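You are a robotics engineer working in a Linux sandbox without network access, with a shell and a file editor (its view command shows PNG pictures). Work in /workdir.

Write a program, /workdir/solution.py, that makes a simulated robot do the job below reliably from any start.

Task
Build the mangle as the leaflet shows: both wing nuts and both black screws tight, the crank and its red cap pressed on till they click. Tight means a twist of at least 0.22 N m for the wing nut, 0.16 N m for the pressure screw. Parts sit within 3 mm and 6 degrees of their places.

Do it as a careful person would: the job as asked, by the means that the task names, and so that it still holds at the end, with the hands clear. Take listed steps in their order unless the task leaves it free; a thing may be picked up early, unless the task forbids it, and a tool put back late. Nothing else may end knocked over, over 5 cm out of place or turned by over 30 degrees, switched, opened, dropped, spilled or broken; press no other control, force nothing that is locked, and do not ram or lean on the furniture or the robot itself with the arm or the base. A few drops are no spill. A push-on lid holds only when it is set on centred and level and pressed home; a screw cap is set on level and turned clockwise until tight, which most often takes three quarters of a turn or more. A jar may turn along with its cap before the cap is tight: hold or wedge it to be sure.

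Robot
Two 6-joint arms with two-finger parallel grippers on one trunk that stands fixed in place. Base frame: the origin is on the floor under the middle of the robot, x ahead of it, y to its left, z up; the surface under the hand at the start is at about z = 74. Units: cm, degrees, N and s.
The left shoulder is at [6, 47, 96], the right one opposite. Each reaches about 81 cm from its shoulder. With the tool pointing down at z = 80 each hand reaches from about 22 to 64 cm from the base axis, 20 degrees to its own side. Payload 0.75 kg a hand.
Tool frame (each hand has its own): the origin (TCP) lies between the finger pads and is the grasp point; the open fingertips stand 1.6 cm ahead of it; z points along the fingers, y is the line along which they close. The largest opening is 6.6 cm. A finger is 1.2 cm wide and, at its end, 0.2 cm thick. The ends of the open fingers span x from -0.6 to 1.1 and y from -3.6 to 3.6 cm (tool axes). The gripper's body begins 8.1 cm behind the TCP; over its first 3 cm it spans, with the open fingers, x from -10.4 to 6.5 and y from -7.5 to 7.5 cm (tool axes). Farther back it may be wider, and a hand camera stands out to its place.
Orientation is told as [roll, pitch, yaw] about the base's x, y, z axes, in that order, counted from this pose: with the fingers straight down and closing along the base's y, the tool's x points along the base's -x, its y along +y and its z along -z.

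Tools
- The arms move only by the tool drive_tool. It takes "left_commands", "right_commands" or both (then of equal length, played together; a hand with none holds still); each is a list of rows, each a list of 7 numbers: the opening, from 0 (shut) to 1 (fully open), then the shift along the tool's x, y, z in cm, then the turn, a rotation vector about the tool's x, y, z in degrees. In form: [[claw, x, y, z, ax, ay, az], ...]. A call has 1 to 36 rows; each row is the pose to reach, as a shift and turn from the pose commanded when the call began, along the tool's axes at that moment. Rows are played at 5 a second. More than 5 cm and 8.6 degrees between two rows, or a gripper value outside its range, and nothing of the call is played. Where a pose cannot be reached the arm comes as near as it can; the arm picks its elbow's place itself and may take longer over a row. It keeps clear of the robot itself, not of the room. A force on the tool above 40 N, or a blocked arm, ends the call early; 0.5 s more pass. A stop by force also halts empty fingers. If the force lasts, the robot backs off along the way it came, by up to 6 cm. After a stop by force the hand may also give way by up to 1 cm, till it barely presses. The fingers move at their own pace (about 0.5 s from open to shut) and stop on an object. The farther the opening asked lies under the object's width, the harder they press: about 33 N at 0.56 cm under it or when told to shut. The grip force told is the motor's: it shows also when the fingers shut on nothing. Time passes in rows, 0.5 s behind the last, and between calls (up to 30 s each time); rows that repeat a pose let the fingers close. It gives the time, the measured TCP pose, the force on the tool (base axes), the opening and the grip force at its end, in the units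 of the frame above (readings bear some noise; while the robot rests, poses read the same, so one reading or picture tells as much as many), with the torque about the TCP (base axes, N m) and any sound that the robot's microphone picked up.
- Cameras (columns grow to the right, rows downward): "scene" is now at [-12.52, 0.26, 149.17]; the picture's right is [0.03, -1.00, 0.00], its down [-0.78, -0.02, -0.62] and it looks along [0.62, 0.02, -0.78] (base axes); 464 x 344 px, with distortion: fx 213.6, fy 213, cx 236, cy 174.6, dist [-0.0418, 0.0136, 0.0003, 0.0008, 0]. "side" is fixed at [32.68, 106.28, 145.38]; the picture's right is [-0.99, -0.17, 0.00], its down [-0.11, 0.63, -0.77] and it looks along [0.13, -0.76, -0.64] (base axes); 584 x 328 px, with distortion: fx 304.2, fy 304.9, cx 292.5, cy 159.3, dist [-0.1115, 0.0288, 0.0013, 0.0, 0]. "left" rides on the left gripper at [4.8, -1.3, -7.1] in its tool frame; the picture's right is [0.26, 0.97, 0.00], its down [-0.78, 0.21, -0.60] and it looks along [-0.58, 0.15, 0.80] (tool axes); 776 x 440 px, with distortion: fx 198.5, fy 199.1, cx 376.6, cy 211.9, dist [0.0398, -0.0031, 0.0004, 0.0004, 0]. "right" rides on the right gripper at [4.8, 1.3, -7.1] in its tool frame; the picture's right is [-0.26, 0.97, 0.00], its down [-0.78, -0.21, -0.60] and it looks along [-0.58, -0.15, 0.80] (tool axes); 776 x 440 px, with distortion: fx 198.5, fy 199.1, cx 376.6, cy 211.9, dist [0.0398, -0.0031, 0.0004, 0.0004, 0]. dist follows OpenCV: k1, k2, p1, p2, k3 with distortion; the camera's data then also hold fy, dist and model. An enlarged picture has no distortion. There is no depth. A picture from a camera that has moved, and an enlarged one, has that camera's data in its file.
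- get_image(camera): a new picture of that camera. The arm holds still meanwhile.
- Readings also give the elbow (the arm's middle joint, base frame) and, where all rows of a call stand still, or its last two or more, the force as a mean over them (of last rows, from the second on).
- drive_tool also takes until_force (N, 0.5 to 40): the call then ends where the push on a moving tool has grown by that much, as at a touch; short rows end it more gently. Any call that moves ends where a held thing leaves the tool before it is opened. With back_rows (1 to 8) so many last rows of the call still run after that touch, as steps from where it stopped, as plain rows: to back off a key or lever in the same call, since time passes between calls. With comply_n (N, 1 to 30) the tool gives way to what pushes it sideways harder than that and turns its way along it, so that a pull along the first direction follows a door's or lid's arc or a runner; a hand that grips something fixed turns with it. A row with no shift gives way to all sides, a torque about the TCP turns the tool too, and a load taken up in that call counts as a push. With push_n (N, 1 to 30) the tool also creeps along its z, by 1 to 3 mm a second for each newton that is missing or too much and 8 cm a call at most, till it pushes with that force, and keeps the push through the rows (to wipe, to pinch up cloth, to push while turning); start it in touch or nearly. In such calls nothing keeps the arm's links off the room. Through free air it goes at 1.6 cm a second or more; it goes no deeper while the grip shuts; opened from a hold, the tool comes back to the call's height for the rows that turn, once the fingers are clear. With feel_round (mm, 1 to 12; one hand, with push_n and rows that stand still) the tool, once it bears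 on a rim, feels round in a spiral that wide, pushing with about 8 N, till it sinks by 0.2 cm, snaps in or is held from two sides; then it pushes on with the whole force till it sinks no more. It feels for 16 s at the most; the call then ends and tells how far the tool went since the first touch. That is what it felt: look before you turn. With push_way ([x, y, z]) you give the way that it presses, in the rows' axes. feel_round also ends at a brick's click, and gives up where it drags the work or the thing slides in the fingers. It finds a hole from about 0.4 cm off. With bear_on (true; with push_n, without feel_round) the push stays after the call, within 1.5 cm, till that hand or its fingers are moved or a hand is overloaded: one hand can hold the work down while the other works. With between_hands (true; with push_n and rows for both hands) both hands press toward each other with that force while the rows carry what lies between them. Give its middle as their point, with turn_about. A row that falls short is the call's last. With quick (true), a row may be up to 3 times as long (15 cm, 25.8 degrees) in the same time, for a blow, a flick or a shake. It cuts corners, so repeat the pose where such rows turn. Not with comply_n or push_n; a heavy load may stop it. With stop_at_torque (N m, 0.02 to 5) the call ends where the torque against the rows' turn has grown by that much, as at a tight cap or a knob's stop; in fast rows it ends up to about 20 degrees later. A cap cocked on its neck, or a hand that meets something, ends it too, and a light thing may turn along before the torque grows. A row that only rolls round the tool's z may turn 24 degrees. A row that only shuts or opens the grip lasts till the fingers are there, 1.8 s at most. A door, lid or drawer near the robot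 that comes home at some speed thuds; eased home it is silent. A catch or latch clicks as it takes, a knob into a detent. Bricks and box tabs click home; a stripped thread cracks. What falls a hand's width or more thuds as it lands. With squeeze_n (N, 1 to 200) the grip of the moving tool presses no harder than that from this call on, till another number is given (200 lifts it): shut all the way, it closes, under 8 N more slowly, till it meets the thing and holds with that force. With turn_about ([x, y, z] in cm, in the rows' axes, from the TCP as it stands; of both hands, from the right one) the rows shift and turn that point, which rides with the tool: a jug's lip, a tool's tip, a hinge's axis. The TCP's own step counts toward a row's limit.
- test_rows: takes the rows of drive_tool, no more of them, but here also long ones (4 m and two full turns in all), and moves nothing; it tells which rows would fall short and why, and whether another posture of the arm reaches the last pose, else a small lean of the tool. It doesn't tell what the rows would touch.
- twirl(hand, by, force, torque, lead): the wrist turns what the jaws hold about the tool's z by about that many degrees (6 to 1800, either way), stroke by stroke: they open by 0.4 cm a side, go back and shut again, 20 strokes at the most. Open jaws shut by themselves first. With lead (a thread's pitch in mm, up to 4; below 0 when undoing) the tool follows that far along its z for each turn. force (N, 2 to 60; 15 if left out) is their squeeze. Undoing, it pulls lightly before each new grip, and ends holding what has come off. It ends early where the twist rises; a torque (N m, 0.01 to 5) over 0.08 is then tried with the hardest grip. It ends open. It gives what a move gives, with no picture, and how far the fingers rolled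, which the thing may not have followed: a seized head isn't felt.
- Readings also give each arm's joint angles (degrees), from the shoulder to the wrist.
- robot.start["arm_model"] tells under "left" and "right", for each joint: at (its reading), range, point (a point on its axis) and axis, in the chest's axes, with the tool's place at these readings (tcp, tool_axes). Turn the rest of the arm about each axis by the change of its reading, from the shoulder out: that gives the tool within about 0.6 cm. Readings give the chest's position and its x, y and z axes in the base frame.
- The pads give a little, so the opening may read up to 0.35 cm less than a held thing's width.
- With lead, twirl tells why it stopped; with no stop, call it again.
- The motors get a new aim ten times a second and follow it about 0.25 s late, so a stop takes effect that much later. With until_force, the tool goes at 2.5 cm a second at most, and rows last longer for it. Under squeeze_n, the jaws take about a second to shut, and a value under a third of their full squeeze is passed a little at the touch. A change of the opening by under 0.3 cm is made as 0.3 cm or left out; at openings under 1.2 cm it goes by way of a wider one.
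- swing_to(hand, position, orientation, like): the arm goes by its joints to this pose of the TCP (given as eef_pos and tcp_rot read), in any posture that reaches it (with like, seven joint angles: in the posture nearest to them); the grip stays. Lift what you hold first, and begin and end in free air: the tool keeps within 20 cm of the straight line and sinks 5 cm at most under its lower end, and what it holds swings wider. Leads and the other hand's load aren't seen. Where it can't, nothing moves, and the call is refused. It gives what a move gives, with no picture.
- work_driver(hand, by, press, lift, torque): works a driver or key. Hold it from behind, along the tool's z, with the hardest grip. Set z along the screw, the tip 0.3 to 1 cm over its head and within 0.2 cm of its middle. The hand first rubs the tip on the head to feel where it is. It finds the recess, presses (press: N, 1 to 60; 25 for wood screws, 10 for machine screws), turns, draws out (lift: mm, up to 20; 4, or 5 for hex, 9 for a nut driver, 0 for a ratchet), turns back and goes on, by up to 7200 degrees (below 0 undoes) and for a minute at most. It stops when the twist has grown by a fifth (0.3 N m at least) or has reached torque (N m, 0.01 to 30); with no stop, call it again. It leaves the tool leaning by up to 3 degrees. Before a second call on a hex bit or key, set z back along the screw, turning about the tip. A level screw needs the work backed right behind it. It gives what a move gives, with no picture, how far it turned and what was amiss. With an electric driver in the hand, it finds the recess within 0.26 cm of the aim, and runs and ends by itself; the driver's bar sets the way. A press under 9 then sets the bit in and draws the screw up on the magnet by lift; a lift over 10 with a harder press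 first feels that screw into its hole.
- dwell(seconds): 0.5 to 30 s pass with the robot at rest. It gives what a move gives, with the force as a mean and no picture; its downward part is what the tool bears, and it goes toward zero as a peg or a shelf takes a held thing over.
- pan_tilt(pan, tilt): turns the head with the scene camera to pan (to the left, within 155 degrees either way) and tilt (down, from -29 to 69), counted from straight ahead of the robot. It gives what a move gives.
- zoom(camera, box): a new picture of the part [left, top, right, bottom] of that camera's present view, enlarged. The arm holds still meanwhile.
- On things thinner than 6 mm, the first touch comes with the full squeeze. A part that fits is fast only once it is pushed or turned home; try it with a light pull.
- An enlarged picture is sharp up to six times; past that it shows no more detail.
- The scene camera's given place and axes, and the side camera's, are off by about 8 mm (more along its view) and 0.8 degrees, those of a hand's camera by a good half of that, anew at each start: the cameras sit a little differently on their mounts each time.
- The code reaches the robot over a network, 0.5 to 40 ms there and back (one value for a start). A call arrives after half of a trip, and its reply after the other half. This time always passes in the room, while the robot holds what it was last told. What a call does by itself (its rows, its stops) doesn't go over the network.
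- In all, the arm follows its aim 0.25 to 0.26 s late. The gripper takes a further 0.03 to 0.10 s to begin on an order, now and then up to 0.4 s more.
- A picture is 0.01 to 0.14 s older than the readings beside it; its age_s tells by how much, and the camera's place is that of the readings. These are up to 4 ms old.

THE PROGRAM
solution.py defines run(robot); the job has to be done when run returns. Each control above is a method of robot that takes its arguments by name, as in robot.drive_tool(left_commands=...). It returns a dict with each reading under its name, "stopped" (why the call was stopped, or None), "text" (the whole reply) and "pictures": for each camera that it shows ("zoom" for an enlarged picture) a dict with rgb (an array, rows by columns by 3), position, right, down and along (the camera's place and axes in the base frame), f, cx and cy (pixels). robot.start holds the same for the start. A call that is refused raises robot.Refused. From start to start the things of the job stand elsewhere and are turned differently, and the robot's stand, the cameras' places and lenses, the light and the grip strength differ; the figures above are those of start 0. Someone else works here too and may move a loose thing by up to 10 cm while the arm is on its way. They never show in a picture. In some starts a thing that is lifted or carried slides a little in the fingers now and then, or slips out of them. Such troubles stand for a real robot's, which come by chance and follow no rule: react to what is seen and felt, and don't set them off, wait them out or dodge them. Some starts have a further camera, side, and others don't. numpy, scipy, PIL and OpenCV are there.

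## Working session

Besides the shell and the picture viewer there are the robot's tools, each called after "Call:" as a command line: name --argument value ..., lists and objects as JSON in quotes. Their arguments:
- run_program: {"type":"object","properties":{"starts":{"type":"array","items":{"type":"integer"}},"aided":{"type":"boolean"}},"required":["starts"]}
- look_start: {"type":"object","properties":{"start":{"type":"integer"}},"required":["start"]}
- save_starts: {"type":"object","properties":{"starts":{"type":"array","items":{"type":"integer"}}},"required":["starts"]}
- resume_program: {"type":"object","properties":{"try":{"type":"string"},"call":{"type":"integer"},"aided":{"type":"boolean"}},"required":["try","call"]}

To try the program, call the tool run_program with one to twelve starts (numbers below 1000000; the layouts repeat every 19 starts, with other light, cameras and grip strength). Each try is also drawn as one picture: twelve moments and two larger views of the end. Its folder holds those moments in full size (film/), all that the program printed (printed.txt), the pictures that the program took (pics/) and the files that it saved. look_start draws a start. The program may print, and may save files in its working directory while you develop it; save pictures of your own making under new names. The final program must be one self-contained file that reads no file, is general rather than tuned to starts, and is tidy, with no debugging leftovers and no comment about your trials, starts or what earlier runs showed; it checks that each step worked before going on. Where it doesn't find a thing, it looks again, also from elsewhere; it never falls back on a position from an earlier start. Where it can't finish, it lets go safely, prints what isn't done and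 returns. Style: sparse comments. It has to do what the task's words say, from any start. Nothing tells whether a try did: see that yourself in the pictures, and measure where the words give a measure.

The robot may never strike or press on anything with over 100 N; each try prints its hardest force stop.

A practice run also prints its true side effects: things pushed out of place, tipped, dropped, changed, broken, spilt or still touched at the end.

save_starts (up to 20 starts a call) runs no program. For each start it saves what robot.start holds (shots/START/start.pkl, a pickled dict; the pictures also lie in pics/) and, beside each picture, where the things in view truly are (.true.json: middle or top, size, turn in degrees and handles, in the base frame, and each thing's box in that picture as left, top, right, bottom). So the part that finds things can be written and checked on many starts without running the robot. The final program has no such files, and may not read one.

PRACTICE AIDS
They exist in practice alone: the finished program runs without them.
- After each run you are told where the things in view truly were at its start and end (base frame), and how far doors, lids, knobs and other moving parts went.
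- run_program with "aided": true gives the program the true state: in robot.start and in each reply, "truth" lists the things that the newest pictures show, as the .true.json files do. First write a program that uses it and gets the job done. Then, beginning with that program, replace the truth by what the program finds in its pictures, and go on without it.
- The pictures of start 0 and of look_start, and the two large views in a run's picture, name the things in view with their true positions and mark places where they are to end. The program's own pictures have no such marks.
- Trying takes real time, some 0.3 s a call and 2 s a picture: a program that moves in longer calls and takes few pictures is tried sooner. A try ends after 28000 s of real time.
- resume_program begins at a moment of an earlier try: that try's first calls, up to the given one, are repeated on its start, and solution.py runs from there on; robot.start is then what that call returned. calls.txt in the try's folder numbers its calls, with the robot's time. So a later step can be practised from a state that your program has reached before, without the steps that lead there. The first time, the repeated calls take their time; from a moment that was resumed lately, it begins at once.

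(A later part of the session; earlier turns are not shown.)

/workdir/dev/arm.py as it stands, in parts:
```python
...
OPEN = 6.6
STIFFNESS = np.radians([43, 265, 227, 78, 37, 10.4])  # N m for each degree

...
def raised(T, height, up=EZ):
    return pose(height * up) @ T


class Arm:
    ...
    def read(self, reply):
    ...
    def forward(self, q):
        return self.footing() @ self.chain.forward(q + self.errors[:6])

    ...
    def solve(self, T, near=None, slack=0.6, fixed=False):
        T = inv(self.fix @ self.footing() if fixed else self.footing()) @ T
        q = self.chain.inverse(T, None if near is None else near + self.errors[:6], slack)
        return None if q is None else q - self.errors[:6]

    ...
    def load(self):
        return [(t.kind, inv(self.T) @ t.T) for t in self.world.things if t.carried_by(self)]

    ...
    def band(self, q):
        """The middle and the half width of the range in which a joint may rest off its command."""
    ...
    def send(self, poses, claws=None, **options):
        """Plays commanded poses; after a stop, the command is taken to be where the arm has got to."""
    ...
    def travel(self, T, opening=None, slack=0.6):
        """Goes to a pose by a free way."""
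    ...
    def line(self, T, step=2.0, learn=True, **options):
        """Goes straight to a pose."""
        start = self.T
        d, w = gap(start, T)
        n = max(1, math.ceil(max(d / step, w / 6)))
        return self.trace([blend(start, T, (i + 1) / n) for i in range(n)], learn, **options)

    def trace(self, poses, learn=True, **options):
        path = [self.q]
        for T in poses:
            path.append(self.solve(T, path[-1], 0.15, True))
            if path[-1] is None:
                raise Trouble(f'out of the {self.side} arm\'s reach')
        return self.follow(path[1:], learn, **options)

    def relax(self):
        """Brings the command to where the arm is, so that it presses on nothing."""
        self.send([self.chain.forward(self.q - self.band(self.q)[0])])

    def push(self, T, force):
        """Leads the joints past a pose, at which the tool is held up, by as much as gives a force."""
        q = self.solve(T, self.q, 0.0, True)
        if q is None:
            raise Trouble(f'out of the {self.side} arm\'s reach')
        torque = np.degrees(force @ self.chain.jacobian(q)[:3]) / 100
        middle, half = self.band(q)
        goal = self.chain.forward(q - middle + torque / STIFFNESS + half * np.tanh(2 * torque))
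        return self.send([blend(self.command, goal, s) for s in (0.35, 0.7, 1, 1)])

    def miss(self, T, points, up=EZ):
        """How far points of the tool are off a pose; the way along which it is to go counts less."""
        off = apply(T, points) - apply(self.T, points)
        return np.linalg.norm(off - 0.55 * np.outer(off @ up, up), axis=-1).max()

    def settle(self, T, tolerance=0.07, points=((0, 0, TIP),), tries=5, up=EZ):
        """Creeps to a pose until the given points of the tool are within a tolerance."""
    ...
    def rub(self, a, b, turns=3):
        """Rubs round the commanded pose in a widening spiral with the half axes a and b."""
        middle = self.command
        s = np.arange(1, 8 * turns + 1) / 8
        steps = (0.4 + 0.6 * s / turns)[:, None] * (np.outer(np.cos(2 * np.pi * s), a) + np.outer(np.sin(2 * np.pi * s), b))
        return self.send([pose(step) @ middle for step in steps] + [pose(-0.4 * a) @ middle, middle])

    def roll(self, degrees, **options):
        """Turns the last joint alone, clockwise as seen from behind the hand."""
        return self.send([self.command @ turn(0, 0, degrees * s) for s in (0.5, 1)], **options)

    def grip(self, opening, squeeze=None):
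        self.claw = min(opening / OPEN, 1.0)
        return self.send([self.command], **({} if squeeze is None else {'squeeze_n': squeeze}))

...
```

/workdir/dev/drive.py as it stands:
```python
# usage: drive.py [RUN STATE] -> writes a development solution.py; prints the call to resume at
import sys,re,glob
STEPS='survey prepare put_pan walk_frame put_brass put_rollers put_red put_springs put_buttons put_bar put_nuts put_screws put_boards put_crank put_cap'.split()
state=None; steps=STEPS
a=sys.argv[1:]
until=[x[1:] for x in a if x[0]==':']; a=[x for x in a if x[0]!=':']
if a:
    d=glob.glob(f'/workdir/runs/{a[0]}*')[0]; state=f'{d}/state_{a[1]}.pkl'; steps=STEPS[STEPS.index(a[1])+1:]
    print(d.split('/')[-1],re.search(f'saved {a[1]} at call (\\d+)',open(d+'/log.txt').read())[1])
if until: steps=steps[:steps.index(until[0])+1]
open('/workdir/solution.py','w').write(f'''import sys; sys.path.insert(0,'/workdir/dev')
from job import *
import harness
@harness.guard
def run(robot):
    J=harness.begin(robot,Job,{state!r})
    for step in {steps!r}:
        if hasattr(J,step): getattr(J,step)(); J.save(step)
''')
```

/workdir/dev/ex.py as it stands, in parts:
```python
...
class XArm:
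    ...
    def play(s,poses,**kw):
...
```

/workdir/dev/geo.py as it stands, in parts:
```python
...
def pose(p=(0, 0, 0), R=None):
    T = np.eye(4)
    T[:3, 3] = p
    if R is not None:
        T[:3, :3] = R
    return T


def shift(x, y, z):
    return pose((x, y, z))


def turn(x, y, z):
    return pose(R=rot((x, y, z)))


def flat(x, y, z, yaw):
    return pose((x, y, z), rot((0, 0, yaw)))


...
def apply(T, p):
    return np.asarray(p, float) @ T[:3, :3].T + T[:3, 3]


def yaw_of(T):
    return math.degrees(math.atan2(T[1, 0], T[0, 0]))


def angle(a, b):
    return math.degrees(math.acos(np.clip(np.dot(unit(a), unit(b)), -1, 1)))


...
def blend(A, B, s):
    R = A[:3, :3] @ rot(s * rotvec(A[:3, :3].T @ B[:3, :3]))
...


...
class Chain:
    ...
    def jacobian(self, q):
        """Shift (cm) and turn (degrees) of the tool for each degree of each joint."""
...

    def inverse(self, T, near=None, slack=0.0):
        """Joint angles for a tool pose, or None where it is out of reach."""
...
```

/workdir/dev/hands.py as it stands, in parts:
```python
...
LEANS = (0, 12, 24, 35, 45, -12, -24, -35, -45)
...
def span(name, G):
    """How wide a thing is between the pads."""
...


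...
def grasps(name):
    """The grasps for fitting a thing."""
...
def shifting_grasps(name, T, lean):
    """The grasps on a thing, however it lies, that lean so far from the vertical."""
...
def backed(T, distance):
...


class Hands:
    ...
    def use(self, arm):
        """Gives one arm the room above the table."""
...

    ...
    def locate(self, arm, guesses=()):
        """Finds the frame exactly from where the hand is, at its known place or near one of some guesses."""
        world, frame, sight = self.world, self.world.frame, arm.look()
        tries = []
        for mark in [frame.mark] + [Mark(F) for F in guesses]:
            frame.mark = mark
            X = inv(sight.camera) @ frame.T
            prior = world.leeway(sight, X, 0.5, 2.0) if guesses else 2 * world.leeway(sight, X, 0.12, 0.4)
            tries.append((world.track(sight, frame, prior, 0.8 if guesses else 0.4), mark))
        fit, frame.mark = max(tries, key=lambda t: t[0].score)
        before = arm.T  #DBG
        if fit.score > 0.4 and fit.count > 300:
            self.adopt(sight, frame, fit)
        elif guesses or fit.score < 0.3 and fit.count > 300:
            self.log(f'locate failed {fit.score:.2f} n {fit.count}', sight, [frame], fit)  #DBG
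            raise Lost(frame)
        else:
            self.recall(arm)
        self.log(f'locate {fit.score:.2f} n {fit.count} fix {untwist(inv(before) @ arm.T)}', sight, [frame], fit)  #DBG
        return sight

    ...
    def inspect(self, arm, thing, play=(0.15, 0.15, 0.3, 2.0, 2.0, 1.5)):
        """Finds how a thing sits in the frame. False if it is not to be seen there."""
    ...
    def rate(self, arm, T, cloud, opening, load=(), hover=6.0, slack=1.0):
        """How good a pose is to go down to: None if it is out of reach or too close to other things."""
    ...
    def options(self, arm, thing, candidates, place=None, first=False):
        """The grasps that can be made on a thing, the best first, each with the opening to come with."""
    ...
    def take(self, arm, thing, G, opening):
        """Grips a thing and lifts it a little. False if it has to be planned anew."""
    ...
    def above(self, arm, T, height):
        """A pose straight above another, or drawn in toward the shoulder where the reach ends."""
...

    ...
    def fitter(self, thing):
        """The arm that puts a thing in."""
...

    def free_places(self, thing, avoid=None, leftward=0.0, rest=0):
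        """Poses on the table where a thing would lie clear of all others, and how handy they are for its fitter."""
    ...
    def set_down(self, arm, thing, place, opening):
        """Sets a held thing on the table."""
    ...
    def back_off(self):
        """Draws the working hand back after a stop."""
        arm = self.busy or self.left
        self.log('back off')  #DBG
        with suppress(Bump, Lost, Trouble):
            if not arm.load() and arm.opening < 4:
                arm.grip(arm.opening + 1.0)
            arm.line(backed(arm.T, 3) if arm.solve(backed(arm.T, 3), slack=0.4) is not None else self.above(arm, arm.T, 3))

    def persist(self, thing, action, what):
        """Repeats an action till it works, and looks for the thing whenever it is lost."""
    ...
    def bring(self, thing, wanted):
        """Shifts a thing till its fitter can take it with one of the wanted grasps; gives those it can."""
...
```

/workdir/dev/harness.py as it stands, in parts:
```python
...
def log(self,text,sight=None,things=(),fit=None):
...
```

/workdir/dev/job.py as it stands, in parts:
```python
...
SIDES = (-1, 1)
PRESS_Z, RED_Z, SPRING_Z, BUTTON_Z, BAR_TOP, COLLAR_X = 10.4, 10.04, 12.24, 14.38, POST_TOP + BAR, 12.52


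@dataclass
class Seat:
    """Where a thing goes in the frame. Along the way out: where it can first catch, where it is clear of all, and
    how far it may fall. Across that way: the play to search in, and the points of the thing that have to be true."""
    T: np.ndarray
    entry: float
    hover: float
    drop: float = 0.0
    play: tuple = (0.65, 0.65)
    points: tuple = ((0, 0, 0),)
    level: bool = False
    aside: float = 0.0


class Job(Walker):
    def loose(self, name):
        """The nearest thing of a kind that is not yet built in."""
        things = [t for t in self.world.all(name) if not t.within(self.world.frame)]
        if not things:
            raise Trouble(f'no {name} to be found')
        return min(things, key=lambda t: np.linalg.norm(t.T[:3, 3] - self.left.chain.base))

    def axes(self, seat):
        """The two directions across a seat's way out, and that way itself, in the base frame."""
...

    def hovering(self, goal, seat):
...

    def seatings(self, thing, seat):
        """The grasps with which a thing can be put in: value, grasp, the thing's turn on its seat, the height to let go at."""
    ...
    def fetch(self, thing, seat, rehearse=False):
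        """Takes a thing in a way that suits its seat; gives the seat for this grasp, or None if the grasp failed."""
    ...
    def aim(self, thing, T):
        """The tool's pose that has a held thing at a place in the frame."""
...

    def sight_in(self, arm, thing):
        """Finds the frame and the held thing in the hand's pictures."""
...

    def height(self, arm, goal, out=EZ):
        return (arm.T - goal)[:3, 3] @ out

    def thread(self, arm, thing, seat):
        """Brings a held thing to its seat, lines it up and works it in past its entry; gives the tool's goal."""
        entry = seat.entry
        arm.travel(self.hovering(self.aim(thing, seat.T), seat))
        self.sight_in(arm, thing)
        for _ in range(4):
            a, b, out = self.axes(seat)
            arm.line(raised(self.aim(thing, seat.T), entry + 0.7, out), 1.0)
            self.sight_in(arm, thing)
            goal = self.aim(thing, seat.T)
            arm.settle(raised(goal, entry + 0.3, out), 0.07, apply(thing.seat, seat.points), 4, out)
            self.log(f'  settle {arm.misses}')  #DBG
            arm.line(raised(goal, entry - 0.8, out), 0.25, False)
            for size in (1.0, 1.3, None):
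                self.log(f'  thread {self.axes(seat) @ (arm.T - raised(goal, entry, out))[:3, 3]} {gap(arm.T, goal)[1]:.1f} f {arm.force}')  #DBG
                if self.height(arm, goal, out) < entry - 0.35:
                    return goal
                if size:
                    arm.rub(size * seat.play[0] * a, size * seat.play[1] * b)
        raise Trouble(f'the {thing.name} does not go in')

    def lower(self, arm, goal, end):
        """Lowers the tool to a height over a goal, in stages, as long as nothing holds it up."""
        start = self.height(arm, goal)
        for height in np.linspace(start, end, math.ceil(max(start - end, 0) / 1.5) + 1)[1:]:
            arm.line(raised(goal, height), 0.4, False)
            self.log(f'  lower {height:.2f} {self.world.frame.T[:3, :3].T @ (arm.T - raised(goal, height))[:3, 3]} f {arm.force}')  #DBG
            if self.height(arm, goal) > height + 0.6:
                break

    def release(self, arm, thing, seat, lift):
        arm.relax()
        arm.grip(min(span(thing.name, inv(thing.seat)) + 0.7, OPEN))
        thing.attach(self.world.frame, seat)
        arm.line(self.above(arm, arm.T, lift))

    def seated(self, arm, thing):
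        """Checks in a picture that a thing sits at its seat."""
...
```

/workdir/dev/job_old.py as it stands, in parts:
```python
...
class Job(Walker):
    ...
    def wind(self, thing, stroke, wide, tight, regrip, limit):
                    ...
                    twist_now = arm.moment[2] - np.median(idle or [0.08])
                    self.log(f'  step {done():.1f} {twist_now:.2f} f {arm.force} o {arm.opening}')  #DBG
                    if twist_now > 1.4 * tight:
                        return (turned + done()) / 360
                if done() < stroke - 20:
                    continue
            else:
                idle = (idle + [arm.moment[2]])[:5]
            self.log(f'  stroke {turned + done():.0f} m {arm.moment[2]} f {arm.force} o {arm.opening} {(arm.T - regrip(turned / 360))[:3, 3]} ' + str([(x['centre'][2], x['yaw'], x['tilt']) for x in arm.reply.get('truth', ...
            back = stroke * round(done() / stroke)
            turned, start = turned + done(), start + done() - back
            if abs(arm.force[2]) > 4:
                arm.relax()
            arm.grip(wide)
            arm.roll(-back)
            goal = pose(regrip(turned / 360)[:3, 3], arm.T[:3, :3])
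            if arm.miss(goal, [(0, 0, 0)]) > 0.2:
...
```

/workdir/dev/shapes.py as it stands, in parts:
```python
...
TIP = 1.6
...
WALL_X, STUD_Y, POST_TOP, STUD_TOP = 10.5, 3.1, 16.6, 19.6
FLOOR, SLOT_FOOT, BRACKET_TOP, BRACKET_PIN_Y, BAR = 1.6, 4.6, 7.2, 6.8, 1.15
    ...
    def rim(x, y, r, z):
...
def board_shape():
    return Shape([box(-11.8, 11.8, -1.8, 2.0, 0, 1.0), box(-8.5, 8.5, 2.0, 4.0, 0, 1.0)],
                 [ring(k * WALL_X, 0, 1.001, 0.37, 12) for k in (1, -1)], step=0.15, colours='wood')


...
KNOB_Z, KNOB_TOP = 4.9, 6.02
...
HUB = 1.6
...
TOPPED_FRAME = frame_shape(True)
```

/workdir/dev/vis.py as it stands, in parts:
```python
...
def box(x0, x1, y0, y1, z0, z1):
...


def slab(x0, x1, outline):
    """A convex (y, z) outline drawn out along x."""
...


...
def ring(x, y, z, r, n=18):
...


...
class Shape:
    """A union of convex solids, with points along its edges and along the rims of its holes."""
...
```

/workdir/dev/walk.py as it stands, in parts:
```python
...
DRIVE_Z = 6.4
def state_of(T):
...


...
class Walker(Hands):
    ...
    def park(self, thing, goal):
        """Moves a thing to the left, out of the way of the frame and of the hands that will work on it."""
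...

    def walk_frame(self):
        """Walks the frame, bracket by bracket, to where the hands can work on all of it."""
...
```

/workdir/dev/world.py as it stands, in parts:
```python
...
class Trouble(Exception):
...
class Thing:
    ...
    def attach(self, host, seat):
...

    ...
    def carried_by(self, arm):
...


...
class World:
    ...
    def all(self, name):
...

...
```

View /workdir/pics/a.png

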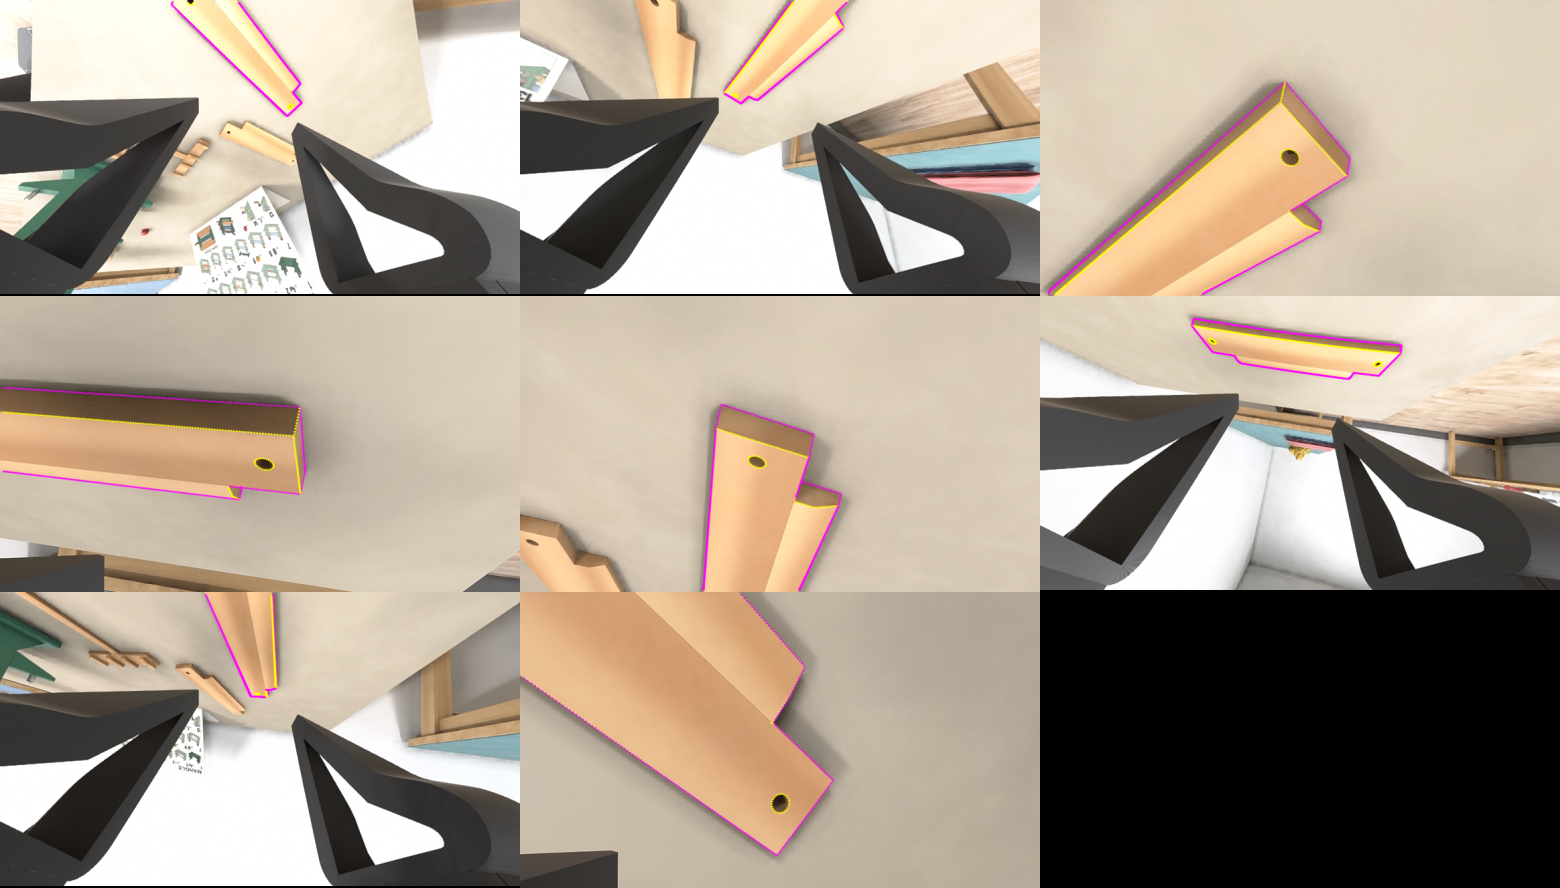

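```bash
cd /workdir/dev; python - <<'E'
s=open('shapes.py').read()
s=s.replace("""    return Shape([box(-11.8, 11.8, -1.8, 2.0, 0, 1.0), box(-8.5, 8.5, 2.0, 4.0, 0, 1.0)],
                 [ring(k * WALL_X, 0, 1.001, 0.37, 12) for k in (1, -1)], step=0.15, colours='wood')""",
"""    tongue = slab(-8.52, 8.52, [(1.97, 0), (3.98, 0), (3.98, 0.58), (2.9, 0.97), (1.97, 0.97)])
    return Shape([box(-11.8, 11.8, -1.79, 1.98, 0, 0.97), tongue],
                 [ring(k * WALL_X, 0, 0.971, 0.37, 12) for k in (1, -1)], step=0.15, colours='wood')""")
open('shapes.py','w').write(s)

s=open('arm.py').read()
s=s.replace("STIFFNESS = np.radians([43, 265, 227, 78, 37, 10.4])  # N m for each degree","STIFFNESS = np.array([1.29, 7.0, 5.0, 1.5, 1.7, 0.3])  # N m for each degree")
a=s.index("    def push(self"); b=s.index("    def miss(self")
s=s[:a]+'''    def push(self, T, way, force):
        """Leads the joints past a pose, at which the tool is held up, by as much as gives a force."""
        q = self.solve(T, self.q, 0.0, True)
        if q is None:
            raise Trouble(f'out of the {self.side} arm\\'s reach')
        J, (middle, half) = self.chain.jacobian(q), self.band(q)
        lead = np.degrees(force * way @ J[:3]) / 100 / STIFFNESS
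        lead += half * np.tanh(2 * np.linalg.solve(J, np.r_[way, 0, 0, 0])) * min(force / 4, 1)
        most = 6.3 / np.linalg.norm(J[:3, 0])
        lead[0] = np.clip(lead[0], -most, most)
        goal = self.chain.forward(q - middle + lead)
        return self.send([blend(self.command, goal, s) for s in (0.35, 0.7, 1, 1, 1)])

'''+s[b:]
open('arm.py','w').write(s)

s=open('hands.py').read()
s=s.replace("if fit.score > 0.4 and fit.count > 300:","if fit.score > 0.4 and fit.count > 300 or fit.score > 0.45 and fit.count > 130 and not guesses:")
s=s.replace("""            if not arm.load() and arm.opening < 4:
                arm.grip(arm.opening + 1.0)
            arm.line(backed(arm.T, 3) if arm.solve(backed(arm.T, 3), slack=0.4) is not None else self.above(arm, arm.T, 3))""",
"""            if not arm.load() and arm.opening < 4:
                arm.grip(arm.opening + 1.0)
            straight = not arm.load() and arm.solve(backed(arm.T, 3), slack=0.4) is not None
            arm.line(backed(arm.T, 3) if straight else self.above(arm, arm.T, 3))""")
open('hands.py','w').write(s)

s=open('job.py').read()
head=s[:s.index("    def height(self")]
head=head.replace("""    how far it may fall. Across that way: the play to search in, and the points of the thing that have to be true.\"\"\"""",
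"""    how far it may fall. Across that way: the play to search in, and the points of the thing that have to be true.\"\"\"""")
head=head.replace("    aside: float = 0.0\n","    aside: float = 0.0\n    bite: float = 0.35\n")
head=head.replace("class Job(Walker):","class Fitter(Walker):")
body='''    def height(self, arm, goal, out=EZ):
        return (arm.T - goal)[:3, 3] @ out

    def thread(self, arm, thing, seat):
        """Brings a held thing to its seat, lines it up and works it in past its entry; gives the tool's goal or None."""
        entry = seat.entry
        arm.travel(self.hovering(self.aim(thing, seat.T), seat))
        self.sight_in(arm, thing)
        for _ in range(4):
            a, b, out = self.axes(seat)
            arm.line(raised(self.aim(thing, seat.T), entry + 0.7, out), 1.0)
            self.sight_in(arm, thing)
            goal = self.aim(thing, seat.T)
            arm.settle(raised(goal, entry + 0.3, out), 0.07, apply(thing.seat, seat.points), 4, out)
            self.log(f'  settle {arm.misses}')  #DBG
            self.truth(arm, thing)  #DBG
            arm.line(raised(goal, entry - seat.bite - 0.45, out), 0.25, False)
            for size in (1.0, 1.3, None):
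                self.log(f'  thread {self.axes(seat) @ (arm.T - raised(goal, entry, out))[:3, 3]} {gap(arm.T, goal)[1]:.1f} f {arm.force}')  #DBG
                self.truth(arm, thing)  #DBG
                if self.height(arm, goal, out) < entry - seat.bite:
                    return goal
                if size:
                    arm.rub(size * seat.play[0] * a, size * seat.play[1] * b)
        arm.line(raised(goal, entry + 1.5, out))
        return None

    def lower(self, arm, goal, end, out=EZ):
        """Moves the tool in to a distance from a goal, in stages, as long as nothing holds it up."""
        start = self.height(arm, goal, out)
        for height in np.linspace(start, end, math.ceil(max(start - end, 0) / 1.5) + 1)[1:]:
            arm.line(raised(goal, height, out), 0.4, False)
            self.log(f'  lower {height:.2f} {self.world.frame.T[:3, :3].T @ (arm.T - raised(goal, height, out))[:3, 3]} f {arm.force}')  #DBG
            if self.height(arm, goal, out) > height + 0.6:
                break

    def release(self, arm, thing, T, lift=None):
        """Lets go of a thing that belongs at T in the frame, and draws the hand up or back."""
        arm.relax()
        arm.grip(min(span(thing.name, inv(thing.seat)) + 0.7, OPEN))
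        thing.attach(self.world.frame, T)
        arm.line(backed(arm.T, 4) if lift is None else self.above(arm, arm.T, lift))

    def seated(self, arm, thing):
        """Checks in a picture that a thing sits at its seat."""
        seat = thing.seat
        self.inspect(arm, thing)
        self.truth(arm, thing)  #DBG
        thing.seat = seat
        return True

    def put_back(self, arm, thing):
        """Sets a held thing down at a free place, to take it anew."""
        places, merits = self.free_places(thing)
        cloud, opening = self.world.cloud([thing]), min(span(thing.name, inv(thing.seat)) + 0.9, OPEN)
        for place in places[np.argsort(-merits)[:3000]]:
            if self.rate(arm, place @ inv(thing.seat), cloud, opening, hover=4.0) is not None:
                return self.set_down(arm, thing, place, opening)
        raise Trouble(f'no place to set down the {thing.name}')

    def fit(self, name, seat, finish, adjust=None):
        """Takes a thing of a kind, works it into its seat and finishes there; begins anew where a step fails."""
        thing, plan = self.loose(name), None
        arm = self.fitter(thing)

        def action():
            nonlocal plan
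            if plan is None or not thing.carried_by(arm):
                plan = self.fetch(thing, seat)
                if plan is None:
                    return False
                plan = adjust(thing, plan) if adjust else plan
            goal = self.thread(arm, thing, plan)
            if goal is None:
                self.put_back(arm, thing)
                return False
            return finish(arm, thing, plan, goal)
        self.persist(thing, action, 'put in')

    def let_down(self, arm, thing, seat, goal):
        self.lower(arm, goal, seat.drop or -0.1)
        self.release(arm, thing, seat.T, max(seat.hover - seat.drop - 2, 3))
        return self.seated(arm, thing)

    def press_home(self, arm, thing, seat, goal):
        """Pushes a thing along the shaft, harder and harder, till it clicks."""
        out, clicked = self.axes(seat)[2], False
        self.lower(arm, goal, 0.1, out)
        with suppress(Bump):
            for force in range(6, 37, 3):
                reply = arm.push(raised(goal, self.height(arm, goal, out) - 0.1, out), -out, force)
                W = np.degrees(arm.force @ arm.chain.jacobian(arm.q)[:3]) / 100 + arm.moment @ arm.chain.jacobian(arm.q)[3:]  #DBG
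                self.log(f'  push {force} {self.axes(seat) @ (arm.T - goal)[:3, 3]} {gap(arm.T, goal)[1]:.1f} f {self.axes(seat) @ arm.force} tau {W} lag {arm.chain.inverse(arm.command, arm.q) - arm.q}')  #DBG
                clicked = 'click' in reply['text']
                if clicked or self.height(arm, goal, out) < -1.0:
                    break
        arm.push(arm.T, -out, 0)
        self.log(f'clicked {clicked}')  #DBG
        self.release(arm, thing, seat.T)
        return self.seated(arm, thing)

    def wind(self, thing, stroke, wide, tight, regrip, limit):
        """Turns a held nut or screw stroke by stroke till it is tight; gives the turns that this took, or None."""
        arm, idle, turned = self.left, [], 0.0
        start = arm.chain.sign * arm.q[5]

        def done():
            return arm.chain.sign * arm.q[5] - start

        while turned < 360 * limit:
            if arm.roll(stroke - done(), stop_at_torque=0.45 * tight)['stopped']:
                arm.grip(0, 40)
                for _ in range(12):
                    arm.send([arm.command @ turn(0, 0, 2.5)] * 2)
                    twist_now = arm.moment[2] - np.median(idle or [0.08])
                    self.log(f'  step {done():.1f} {twist_now:.2f} f {arm.force} o {arm.opening}')  #DBG
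                    if twist_now > 1.4 * tight:
                        return (turned + done()) / 360
                if done() < stroke - 20:
                    continue
            else:
                idle = (idle + [arm.moment[2]])[:5]
            self.log(f'  stroke {turned + done():.0f} m {arm.moment[2]} f {arm.force} o {arm.opening} {(arm.T - regrip(turned / 360))[:3, 3]}')  #DBG
            back = stroke * round(done() / stroke)
            turned, start = turned + done(), start + done() - back
            if abs(arm.force[2]) > 4:
                arm.relax()
            arm.grip(wide)
            arm.roll(-back)
            goal = pose(regrip(turned / 360), arm.T[:3, :3])
            if arm.miss(goal, [(0, 0, 0)]) > 0.2:
                arm.settle(goal, 0.15, tries=2)
            arm.grip(0, 15)
        return None

    def rolled(self, T, angle):
        """A pose turned about the tool's axis so that the left arm's last joint is at an angle."""
        arm = self.left
        P = next(P for P in (T, T @ turn(0, 0, 90)) if arm.solve(P) is not None)
        return P @ turn(0, 0, angle - arm.chain.sign * arm.solve(P)[5])

    def truth(self, arm, thing):  #DBG
        items = arm.reply.get('truth', [])  #DBG
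        if items:  #DBG
            mid = apply(thing.T, (thing.kind.low + thing.kind.high) / 2) + (self.world.frame.T[:3, 3] * (-1, -1, 0))  #DBG
            frame = [x['centre'] for x in items if 'frame' in x['name']]  #DBG
            for x in items:  #DBG
                off = np.array(x['centre']) - np.array(frame[0]) * (1, 1, 0) - mid if frame else np.ones(3) * 9  #DBG
                if np.linalg.norm(off) < 1.5 and abs(max(x['size']) - max(thing.kind.high - thing.kind.low)) < 0.4:  #DBG
                    self.log(f'     truth {x["name"]} off {self.world.frame.T[:3, :3].T @ off} yaw {x["yaw"]} tilt {x["tilt"]}')  #DBG


# ---------------------------------------------------------------- the leaflet's steps

class Job(Fitter):
    def prepare(self):
        frame, bar, pan = self.world.frame, self.loose('top bar'), self.loose('pan')
        ahead = state_of(frame.T) - (max(frame.T[0, 3] - 35, 0), 0, 0)
        self.park(bar, ahead)
        if not self.seatings(pan, PAN_SEAT):
            self.bring(pan, grasps('pan'))
            self.park(pan, ahead)
            self.walk_frame()

    def put_pan(self):
        """The pan goes in by one corner first, which finds the corner of the rim."""
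        arm, frame, pan, plan = self.left, self.world.frame, self.loose('pan'), None

        def action():
            nonlocal plan
            if plan is None or not pan.carried_by(arm):
                plan = self.fetch(pan, PAN_SEAT, rehearse=True)
                if plan is None:
                    return False
            arm.travel(self.aim(pan, shift(0, -14, 3) @ plan.T))
            self.sight_in(arm, pan)
            k = np.sign((plan.T @ inv(pan.seat))[0, 2])
            corner = shift(k * 8.5, -5, FLOOR)

            def at(inward, height, tilt):
                lean = corner @ turn(4.5 * tilt, 3.2 * k * tilt, 0) @ inv(corner)
                return self.aim(pan, shift(-k * inward, inward, height) @ lean @ plan.T)
            arm.trace([shift(*-y * frame.T[:3, 1]) @ at(0.45, 1.8, 1) for y in np.linspace(13, 0, 7)])
            self.sight_in(arm, pan)
            arm.settle(at(0.45, 0.9, 1), 0.15, tries=2)
            for step in ((0.45, 0.0, 1), (-0.5, 0.0, 1), (-0.5, -0.1, 0)):
                arm.trace([blend(arm.T, at(*step), s) for s in (0.25, 0.5, 0.75, 1)], False)
                self.log(f'  pan {step} {frame.T[:3, :3].T @ (arm.T - at(0, 0, step[2]))[:3, 3]} f {arm.force}')  #DBG
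            self.release(arm, pan, plan.T, 4.0)
            done = self.seated(arm, pan)
            arm.line(shift(*-12 * frame.T[:3, 1]) @ arm.T)
            return done
        self.persist(pan, action, 'put in')

    def put_pair(self, name, z, *args, **options):
        for k in SIDES:
            self.fit(name, Seat(shift(k * WALL_X, 0, z), *args, **options), self.let_down)

    def put_brass(self):
        self.put_pair('brass bearing', SLOT_FOOT, POST_TOP - SLOT_FOOT, 16.0, 6.0, (0.65, 0.2))

    def put_rollers(self):
        self.fit('drive roller', Seat(shift(0.07, 0, DRIVE_Z), 1.3, 15.5, play=(0.65, 0.1)), self.let_down)
        self.fit('blue roller', Seat(shift(0, 0, PRESS_Z), 2.5, 11.5, play=(0.3, 0.5)), self.let_down)

    def put_red(self):
        self.put_pair('red bearing', RED_Z, POST_TOP - RED_Z, 10.6, 2.4, (0.65, 0.2))

    def put_springs(self):
        self.put_pair('spring', SPRING_Z, 1.2, 8.4, 0.6, (0.45, 0.45))

    def put_buttons(self):
        self.put_pair('button', BUTTON_Z, 0.72, 6.3, 0.4, (0.45, 0.45))

    def put_bar(self):
        frame, studs = self.world.frame, [(k * WALL_X, k * STUD_Y, 0) for k in SIDES]
        self.fit('top bar', Seat(shift(0, 0, POST_TOP), STUD_TOP - POST_TOP, 5.0, points=studs), self.let_down)
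        frame.shape, frame.merged = TOPPED_FRAME, self.world.all('top bar')

    def put_nuts(self):
        frame = self.world.frame

        def adjust(nut, seat):
            yaw = yaw_of(inv(frame.T) @ self.rolled(self.aim(nut, seat.T), -90) @ nut.seat)
            return replace(seat, T=flat(*seat.T[:3, 3], yaw))

        def finish(arm, nut, seat, goal):
            arm.line(raised(goal, 0.45), 0.25, False)
            turns = self.wind(nut, 180, 4.2, 0.22, lambda n: apply(frame.T @ seat.T, (0, 0, 0.5 + TIP)), 9)
            self.log(f'turns {turns}')  #DBG
            self.release(arm, nut, flat(*seat.T[:3, 3], yaw_of(inv(frame.T) @ nut.T) + 30), 4.0)
            return self.seated(arm, nut)
        for k in SIDES:
            self.fit('wing nut', Seat(shift(k * WALL_X, k * STUD_Y, BAR_TOP), STUD_TOP - BAR_TOP, 5.0, play=(0.45, 0.45)), finish, adjust)

    def plan_carry(self, screw, holes):
        """The arm, the grasp and the seat for standing a screw in the first of some holes that can be reached."""
        frame, cloud = self.world.frame, self.world.cloud([screw])
        every = [(value, arm, G, opening) for arm in (self.left, self.right) for lean in LEANS + (54, 62)
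                 for value, G, opening in self.options(arm, screw, shifting_grasps('screw', screw.T, lean))
                 if arm.solve(raised(screw.T @ G, 4), slack=0.8) is not None]
        for hole in holes:
            found = []
            for value, arm, G, opening in every:
                for spin in range(0, 360, 20):
                    T = hole @ turn(0, 0, spin)
                    there = self.rate(arm, frame.T @ T @ G, cloud, opening, hover=4.0)
                    if there is not None and arm.solve(raised(frame.T @ T @ G, 4.5), slack=1) is not None:
                        found.append((value + there + (arm is self.left), arm, G, opening, T))
            if found:
                return max(found, key=lambda f: f[0])[1:]
        raise Trouble('no way to bring the screw to the bar')

    def stand_screw(self, screw, holes):
        """Leaves a screw standing in the first of some holes; it goes by way of another if no arm reaches that far."""
        arm, T = None, None

        def action():
            nonlocal arm, T
            if arm is None or not screw.carried_by(arm):
                arm, G, opening, T = self.plan_carry(screw, holes)
                self.log(f'carry by {arm.side} lean {angle(G[:3, 2], -EZ):.0f} to {T[:3, 3]}')  #DBG
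                if not self.take(arm, screw, G, opening):
                    return False
            goal = self.thread(arm, screw, Seat(T, BAR_TOP - SCREW_LOOSE, 4.2, play=(0.45, 0.45)))
            if goal is None:
                return False
            self.lower(arm, goal, -0.1)
            self.release(arm, screw, T, 3.0)
            return self.seated(arm, screw) and gap(T, holes[0])[0] < 1
        self.persist(screw, action, 'put in')

    def tighten_screw(self, screw):
        arm, frame = self.left, self.world.frame
        foot = screw.seat[:3, 3]

        def knob(turns):
            return apply(frame.T, foot + (0, 0, KNOB_Z + 0.1 + TIP - PITCH * min(turns, 4)))

        def action():
            self.use(arm)
            T = self.rolled(pose(knob(0), DOWN), -120)
            arm.travel(backed(T, 5), 4.6)
            self.locate(arm)
            T = pose(knob(0), T[:3, :3])
            arm.line(backed(T, 1.5))
            arm.settle(T, 0.1, tries=3)
            arm.grip(0, 15)
            screw.attach(arm, inv(arm.T) @ screw.T)
            arm.line(raised(arm.T, -0.2))
            turns = self.wind(screw, 240, 4.4, 0.16, knob, 8)
            self.log(f'turns {turns}')  #DBG
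            self.release(arm, screw, flat(*foot[:2], SCREW_TIGHT, yaw_of(inv(frame.T) @ screw.T)), 4.0)
            return self.seated(arm, screw)
        self.persist(screw, action, 'tighten')

    def put_screws(self):
        holes = [shift(k * WALL_X, 0, SCREW_LOOSE) for k in SIDES]
        for n in range(2):
            screw = self.loose('screw')
            self.stand_screw(screw, holes[n:])
            self.tighten_screw(screw)

    def put_boards(self):
        """A board is set on its pins with the tongue raised, so that the hand keeps clear of the rollers and the bar."""
        for k in (1, -1):
            T, holes = flat(0, k * BRACKET_PIN_Y, BRACKET_TOP, 90 + 90 * k), [(j * WALL_X, 0, 0) for j in SIDES]

            def finish(arm, board, seat, goal):
                self.release(arm, board, T)
                return self.seated(arm, board)
            self.fit('board', Seat(T @ shift(0, 0, 0.7) @ turn(16, 0, 0), 0.85, 3.0, 0.4, (0.5, 0.5), holes, aside=3.0 * k, bite=0.55), finish)

    def put_crank(self):
        self.fit('crank', Seat(shift(COLLAR_X, 0, DRIVE_Z) @ turn(0, 90, 0), 2.85, 6.5, level=True), self.press_home)

    def put_cap(self):
        T = shift(COLLAR_X + HUB, 0, DRIVE_Z) @ turn(0, 90, 0) @ turn(0, 0, 90)
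        self.fit('cap', Seat(T, 1.25, 5.0, level=True), self.press_home)
'''
head=head.replace('''    bite: float = 0.35
''','''    bite: float = 0.35


PAN_SEAT = Seat(shift(0, 0, FLOOR), 0.6, 3.0)
''').replace("POST_TOP + BAR, 12.52\n","POST_TOP + BAR, 12.52\nSCREW_LOOSE, SCREW_TIGHT, PITCH = 16.5, 16.0, 0.125\n")
body=body.replace("(arm.T - regrip(turned / 360))[:3, 3]","arm.T[:3, 3] - regrip(turned / 360)")
open('job.py','w').write(head+body)
E
python drive.py 042 put_screws
```

```text
042_start0 818
```

Call:
resume_program --try "042_start0" --call 818 --aided true

```text
start 0: the program ran to its end; ended at 1357 s after 142 calls; force stops 0; side effects: none; picture: runs/045_start0/film.png
truly, at the start (base frame, cm): mangle frame middle [55.0, 18.3, 83.8], turned -76.0 degrees; drip pan middle [63.8, -14.0, 75.0], turned -63.0 degrees; drive roller middle [44.7, 38.4, 76.8], turned -92.0 degrees; pressure roller middle [43.5, 46.1, 76.8], turned -92.0 degrees; top bar middle [35.6, 16.8, 75.3], turned -96.0 degrees; brass bearing middle [32.2, 0.1, 75.1], turned -85.0 degrees; sliding bearing middle [40.4, 1.4, 75.7], turned -98.0 degrees; coil spring middle [39.9, -11.9, 75.4], turned -96.0 degrees; spring button middle [34.6, -12.5, 74.7], turned -92.0 degrees; feed board middle [62.6, 56.1, 74.5], turned 6.0 degrees; brass bearing middle [31.9, -5.5, 75.1], turned -104.0 degrees; sliding bearing middle [38.6, -5.5, 75.7], turned -114.0 degrees; coil spring middle [36.9, -17.0, 75.4], turned -90.0 degrees; spring button middle [44.0, -24.0, 74.7], turned -64.0 degrees; feed board middle [48.4, 67.7, 74.5], turned -2.0 degrees; wing nut middle [46.4, -0.5, 75.0], turned -2.0 degrees
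truly, at the end (base frame, cm): mangle frame middle [38.5, 20.8, 83.8], turned -90.0 degrees; drip pan middle [38.6, 20.7, 76.6], turned -90.0 degrees; drive roller middle [38.5, 19.6, 80.4], turned 180.0 degrees; pressure roller middle [38.6, 20.9, 84.3], turned 180.0 degrees; top bar middle [38.5, 20.8, 91.9], turned -90.0 degrees; brass bearing middle [38.6, 31.4, 79.7], turned -90.0 degrees; sliding bearing middle [38.7, 31.4, 85.6], turned -90.0 degrees; coil spring middle [38.7, 31.4, 87.5], turned 4.0 degrees; spring button middle [38.7, 31.4, 89.0], turned -31.0 degrees; feed board middle [33.4, 20.5, 82.1], turned -90.0 degrees; brass bearing middle [38.5, 10.4, 79.7], turned -90.0 degrees; sliding bearing middle [38.5, 10.4, 85.6], turned -90.0 degrees; coil spring middle [38.5, 10.4, 87.5], turned -34.0 degrees; spring button middle [38.5, 10.4, 89.0], turned 35.0 degrees; feed board middle [44.3, 20.8, 81.7], turned 90.0 degrees; wing nut middle [35.5, 31.3, 92.8], turned -130.0 degrees
real 377
```

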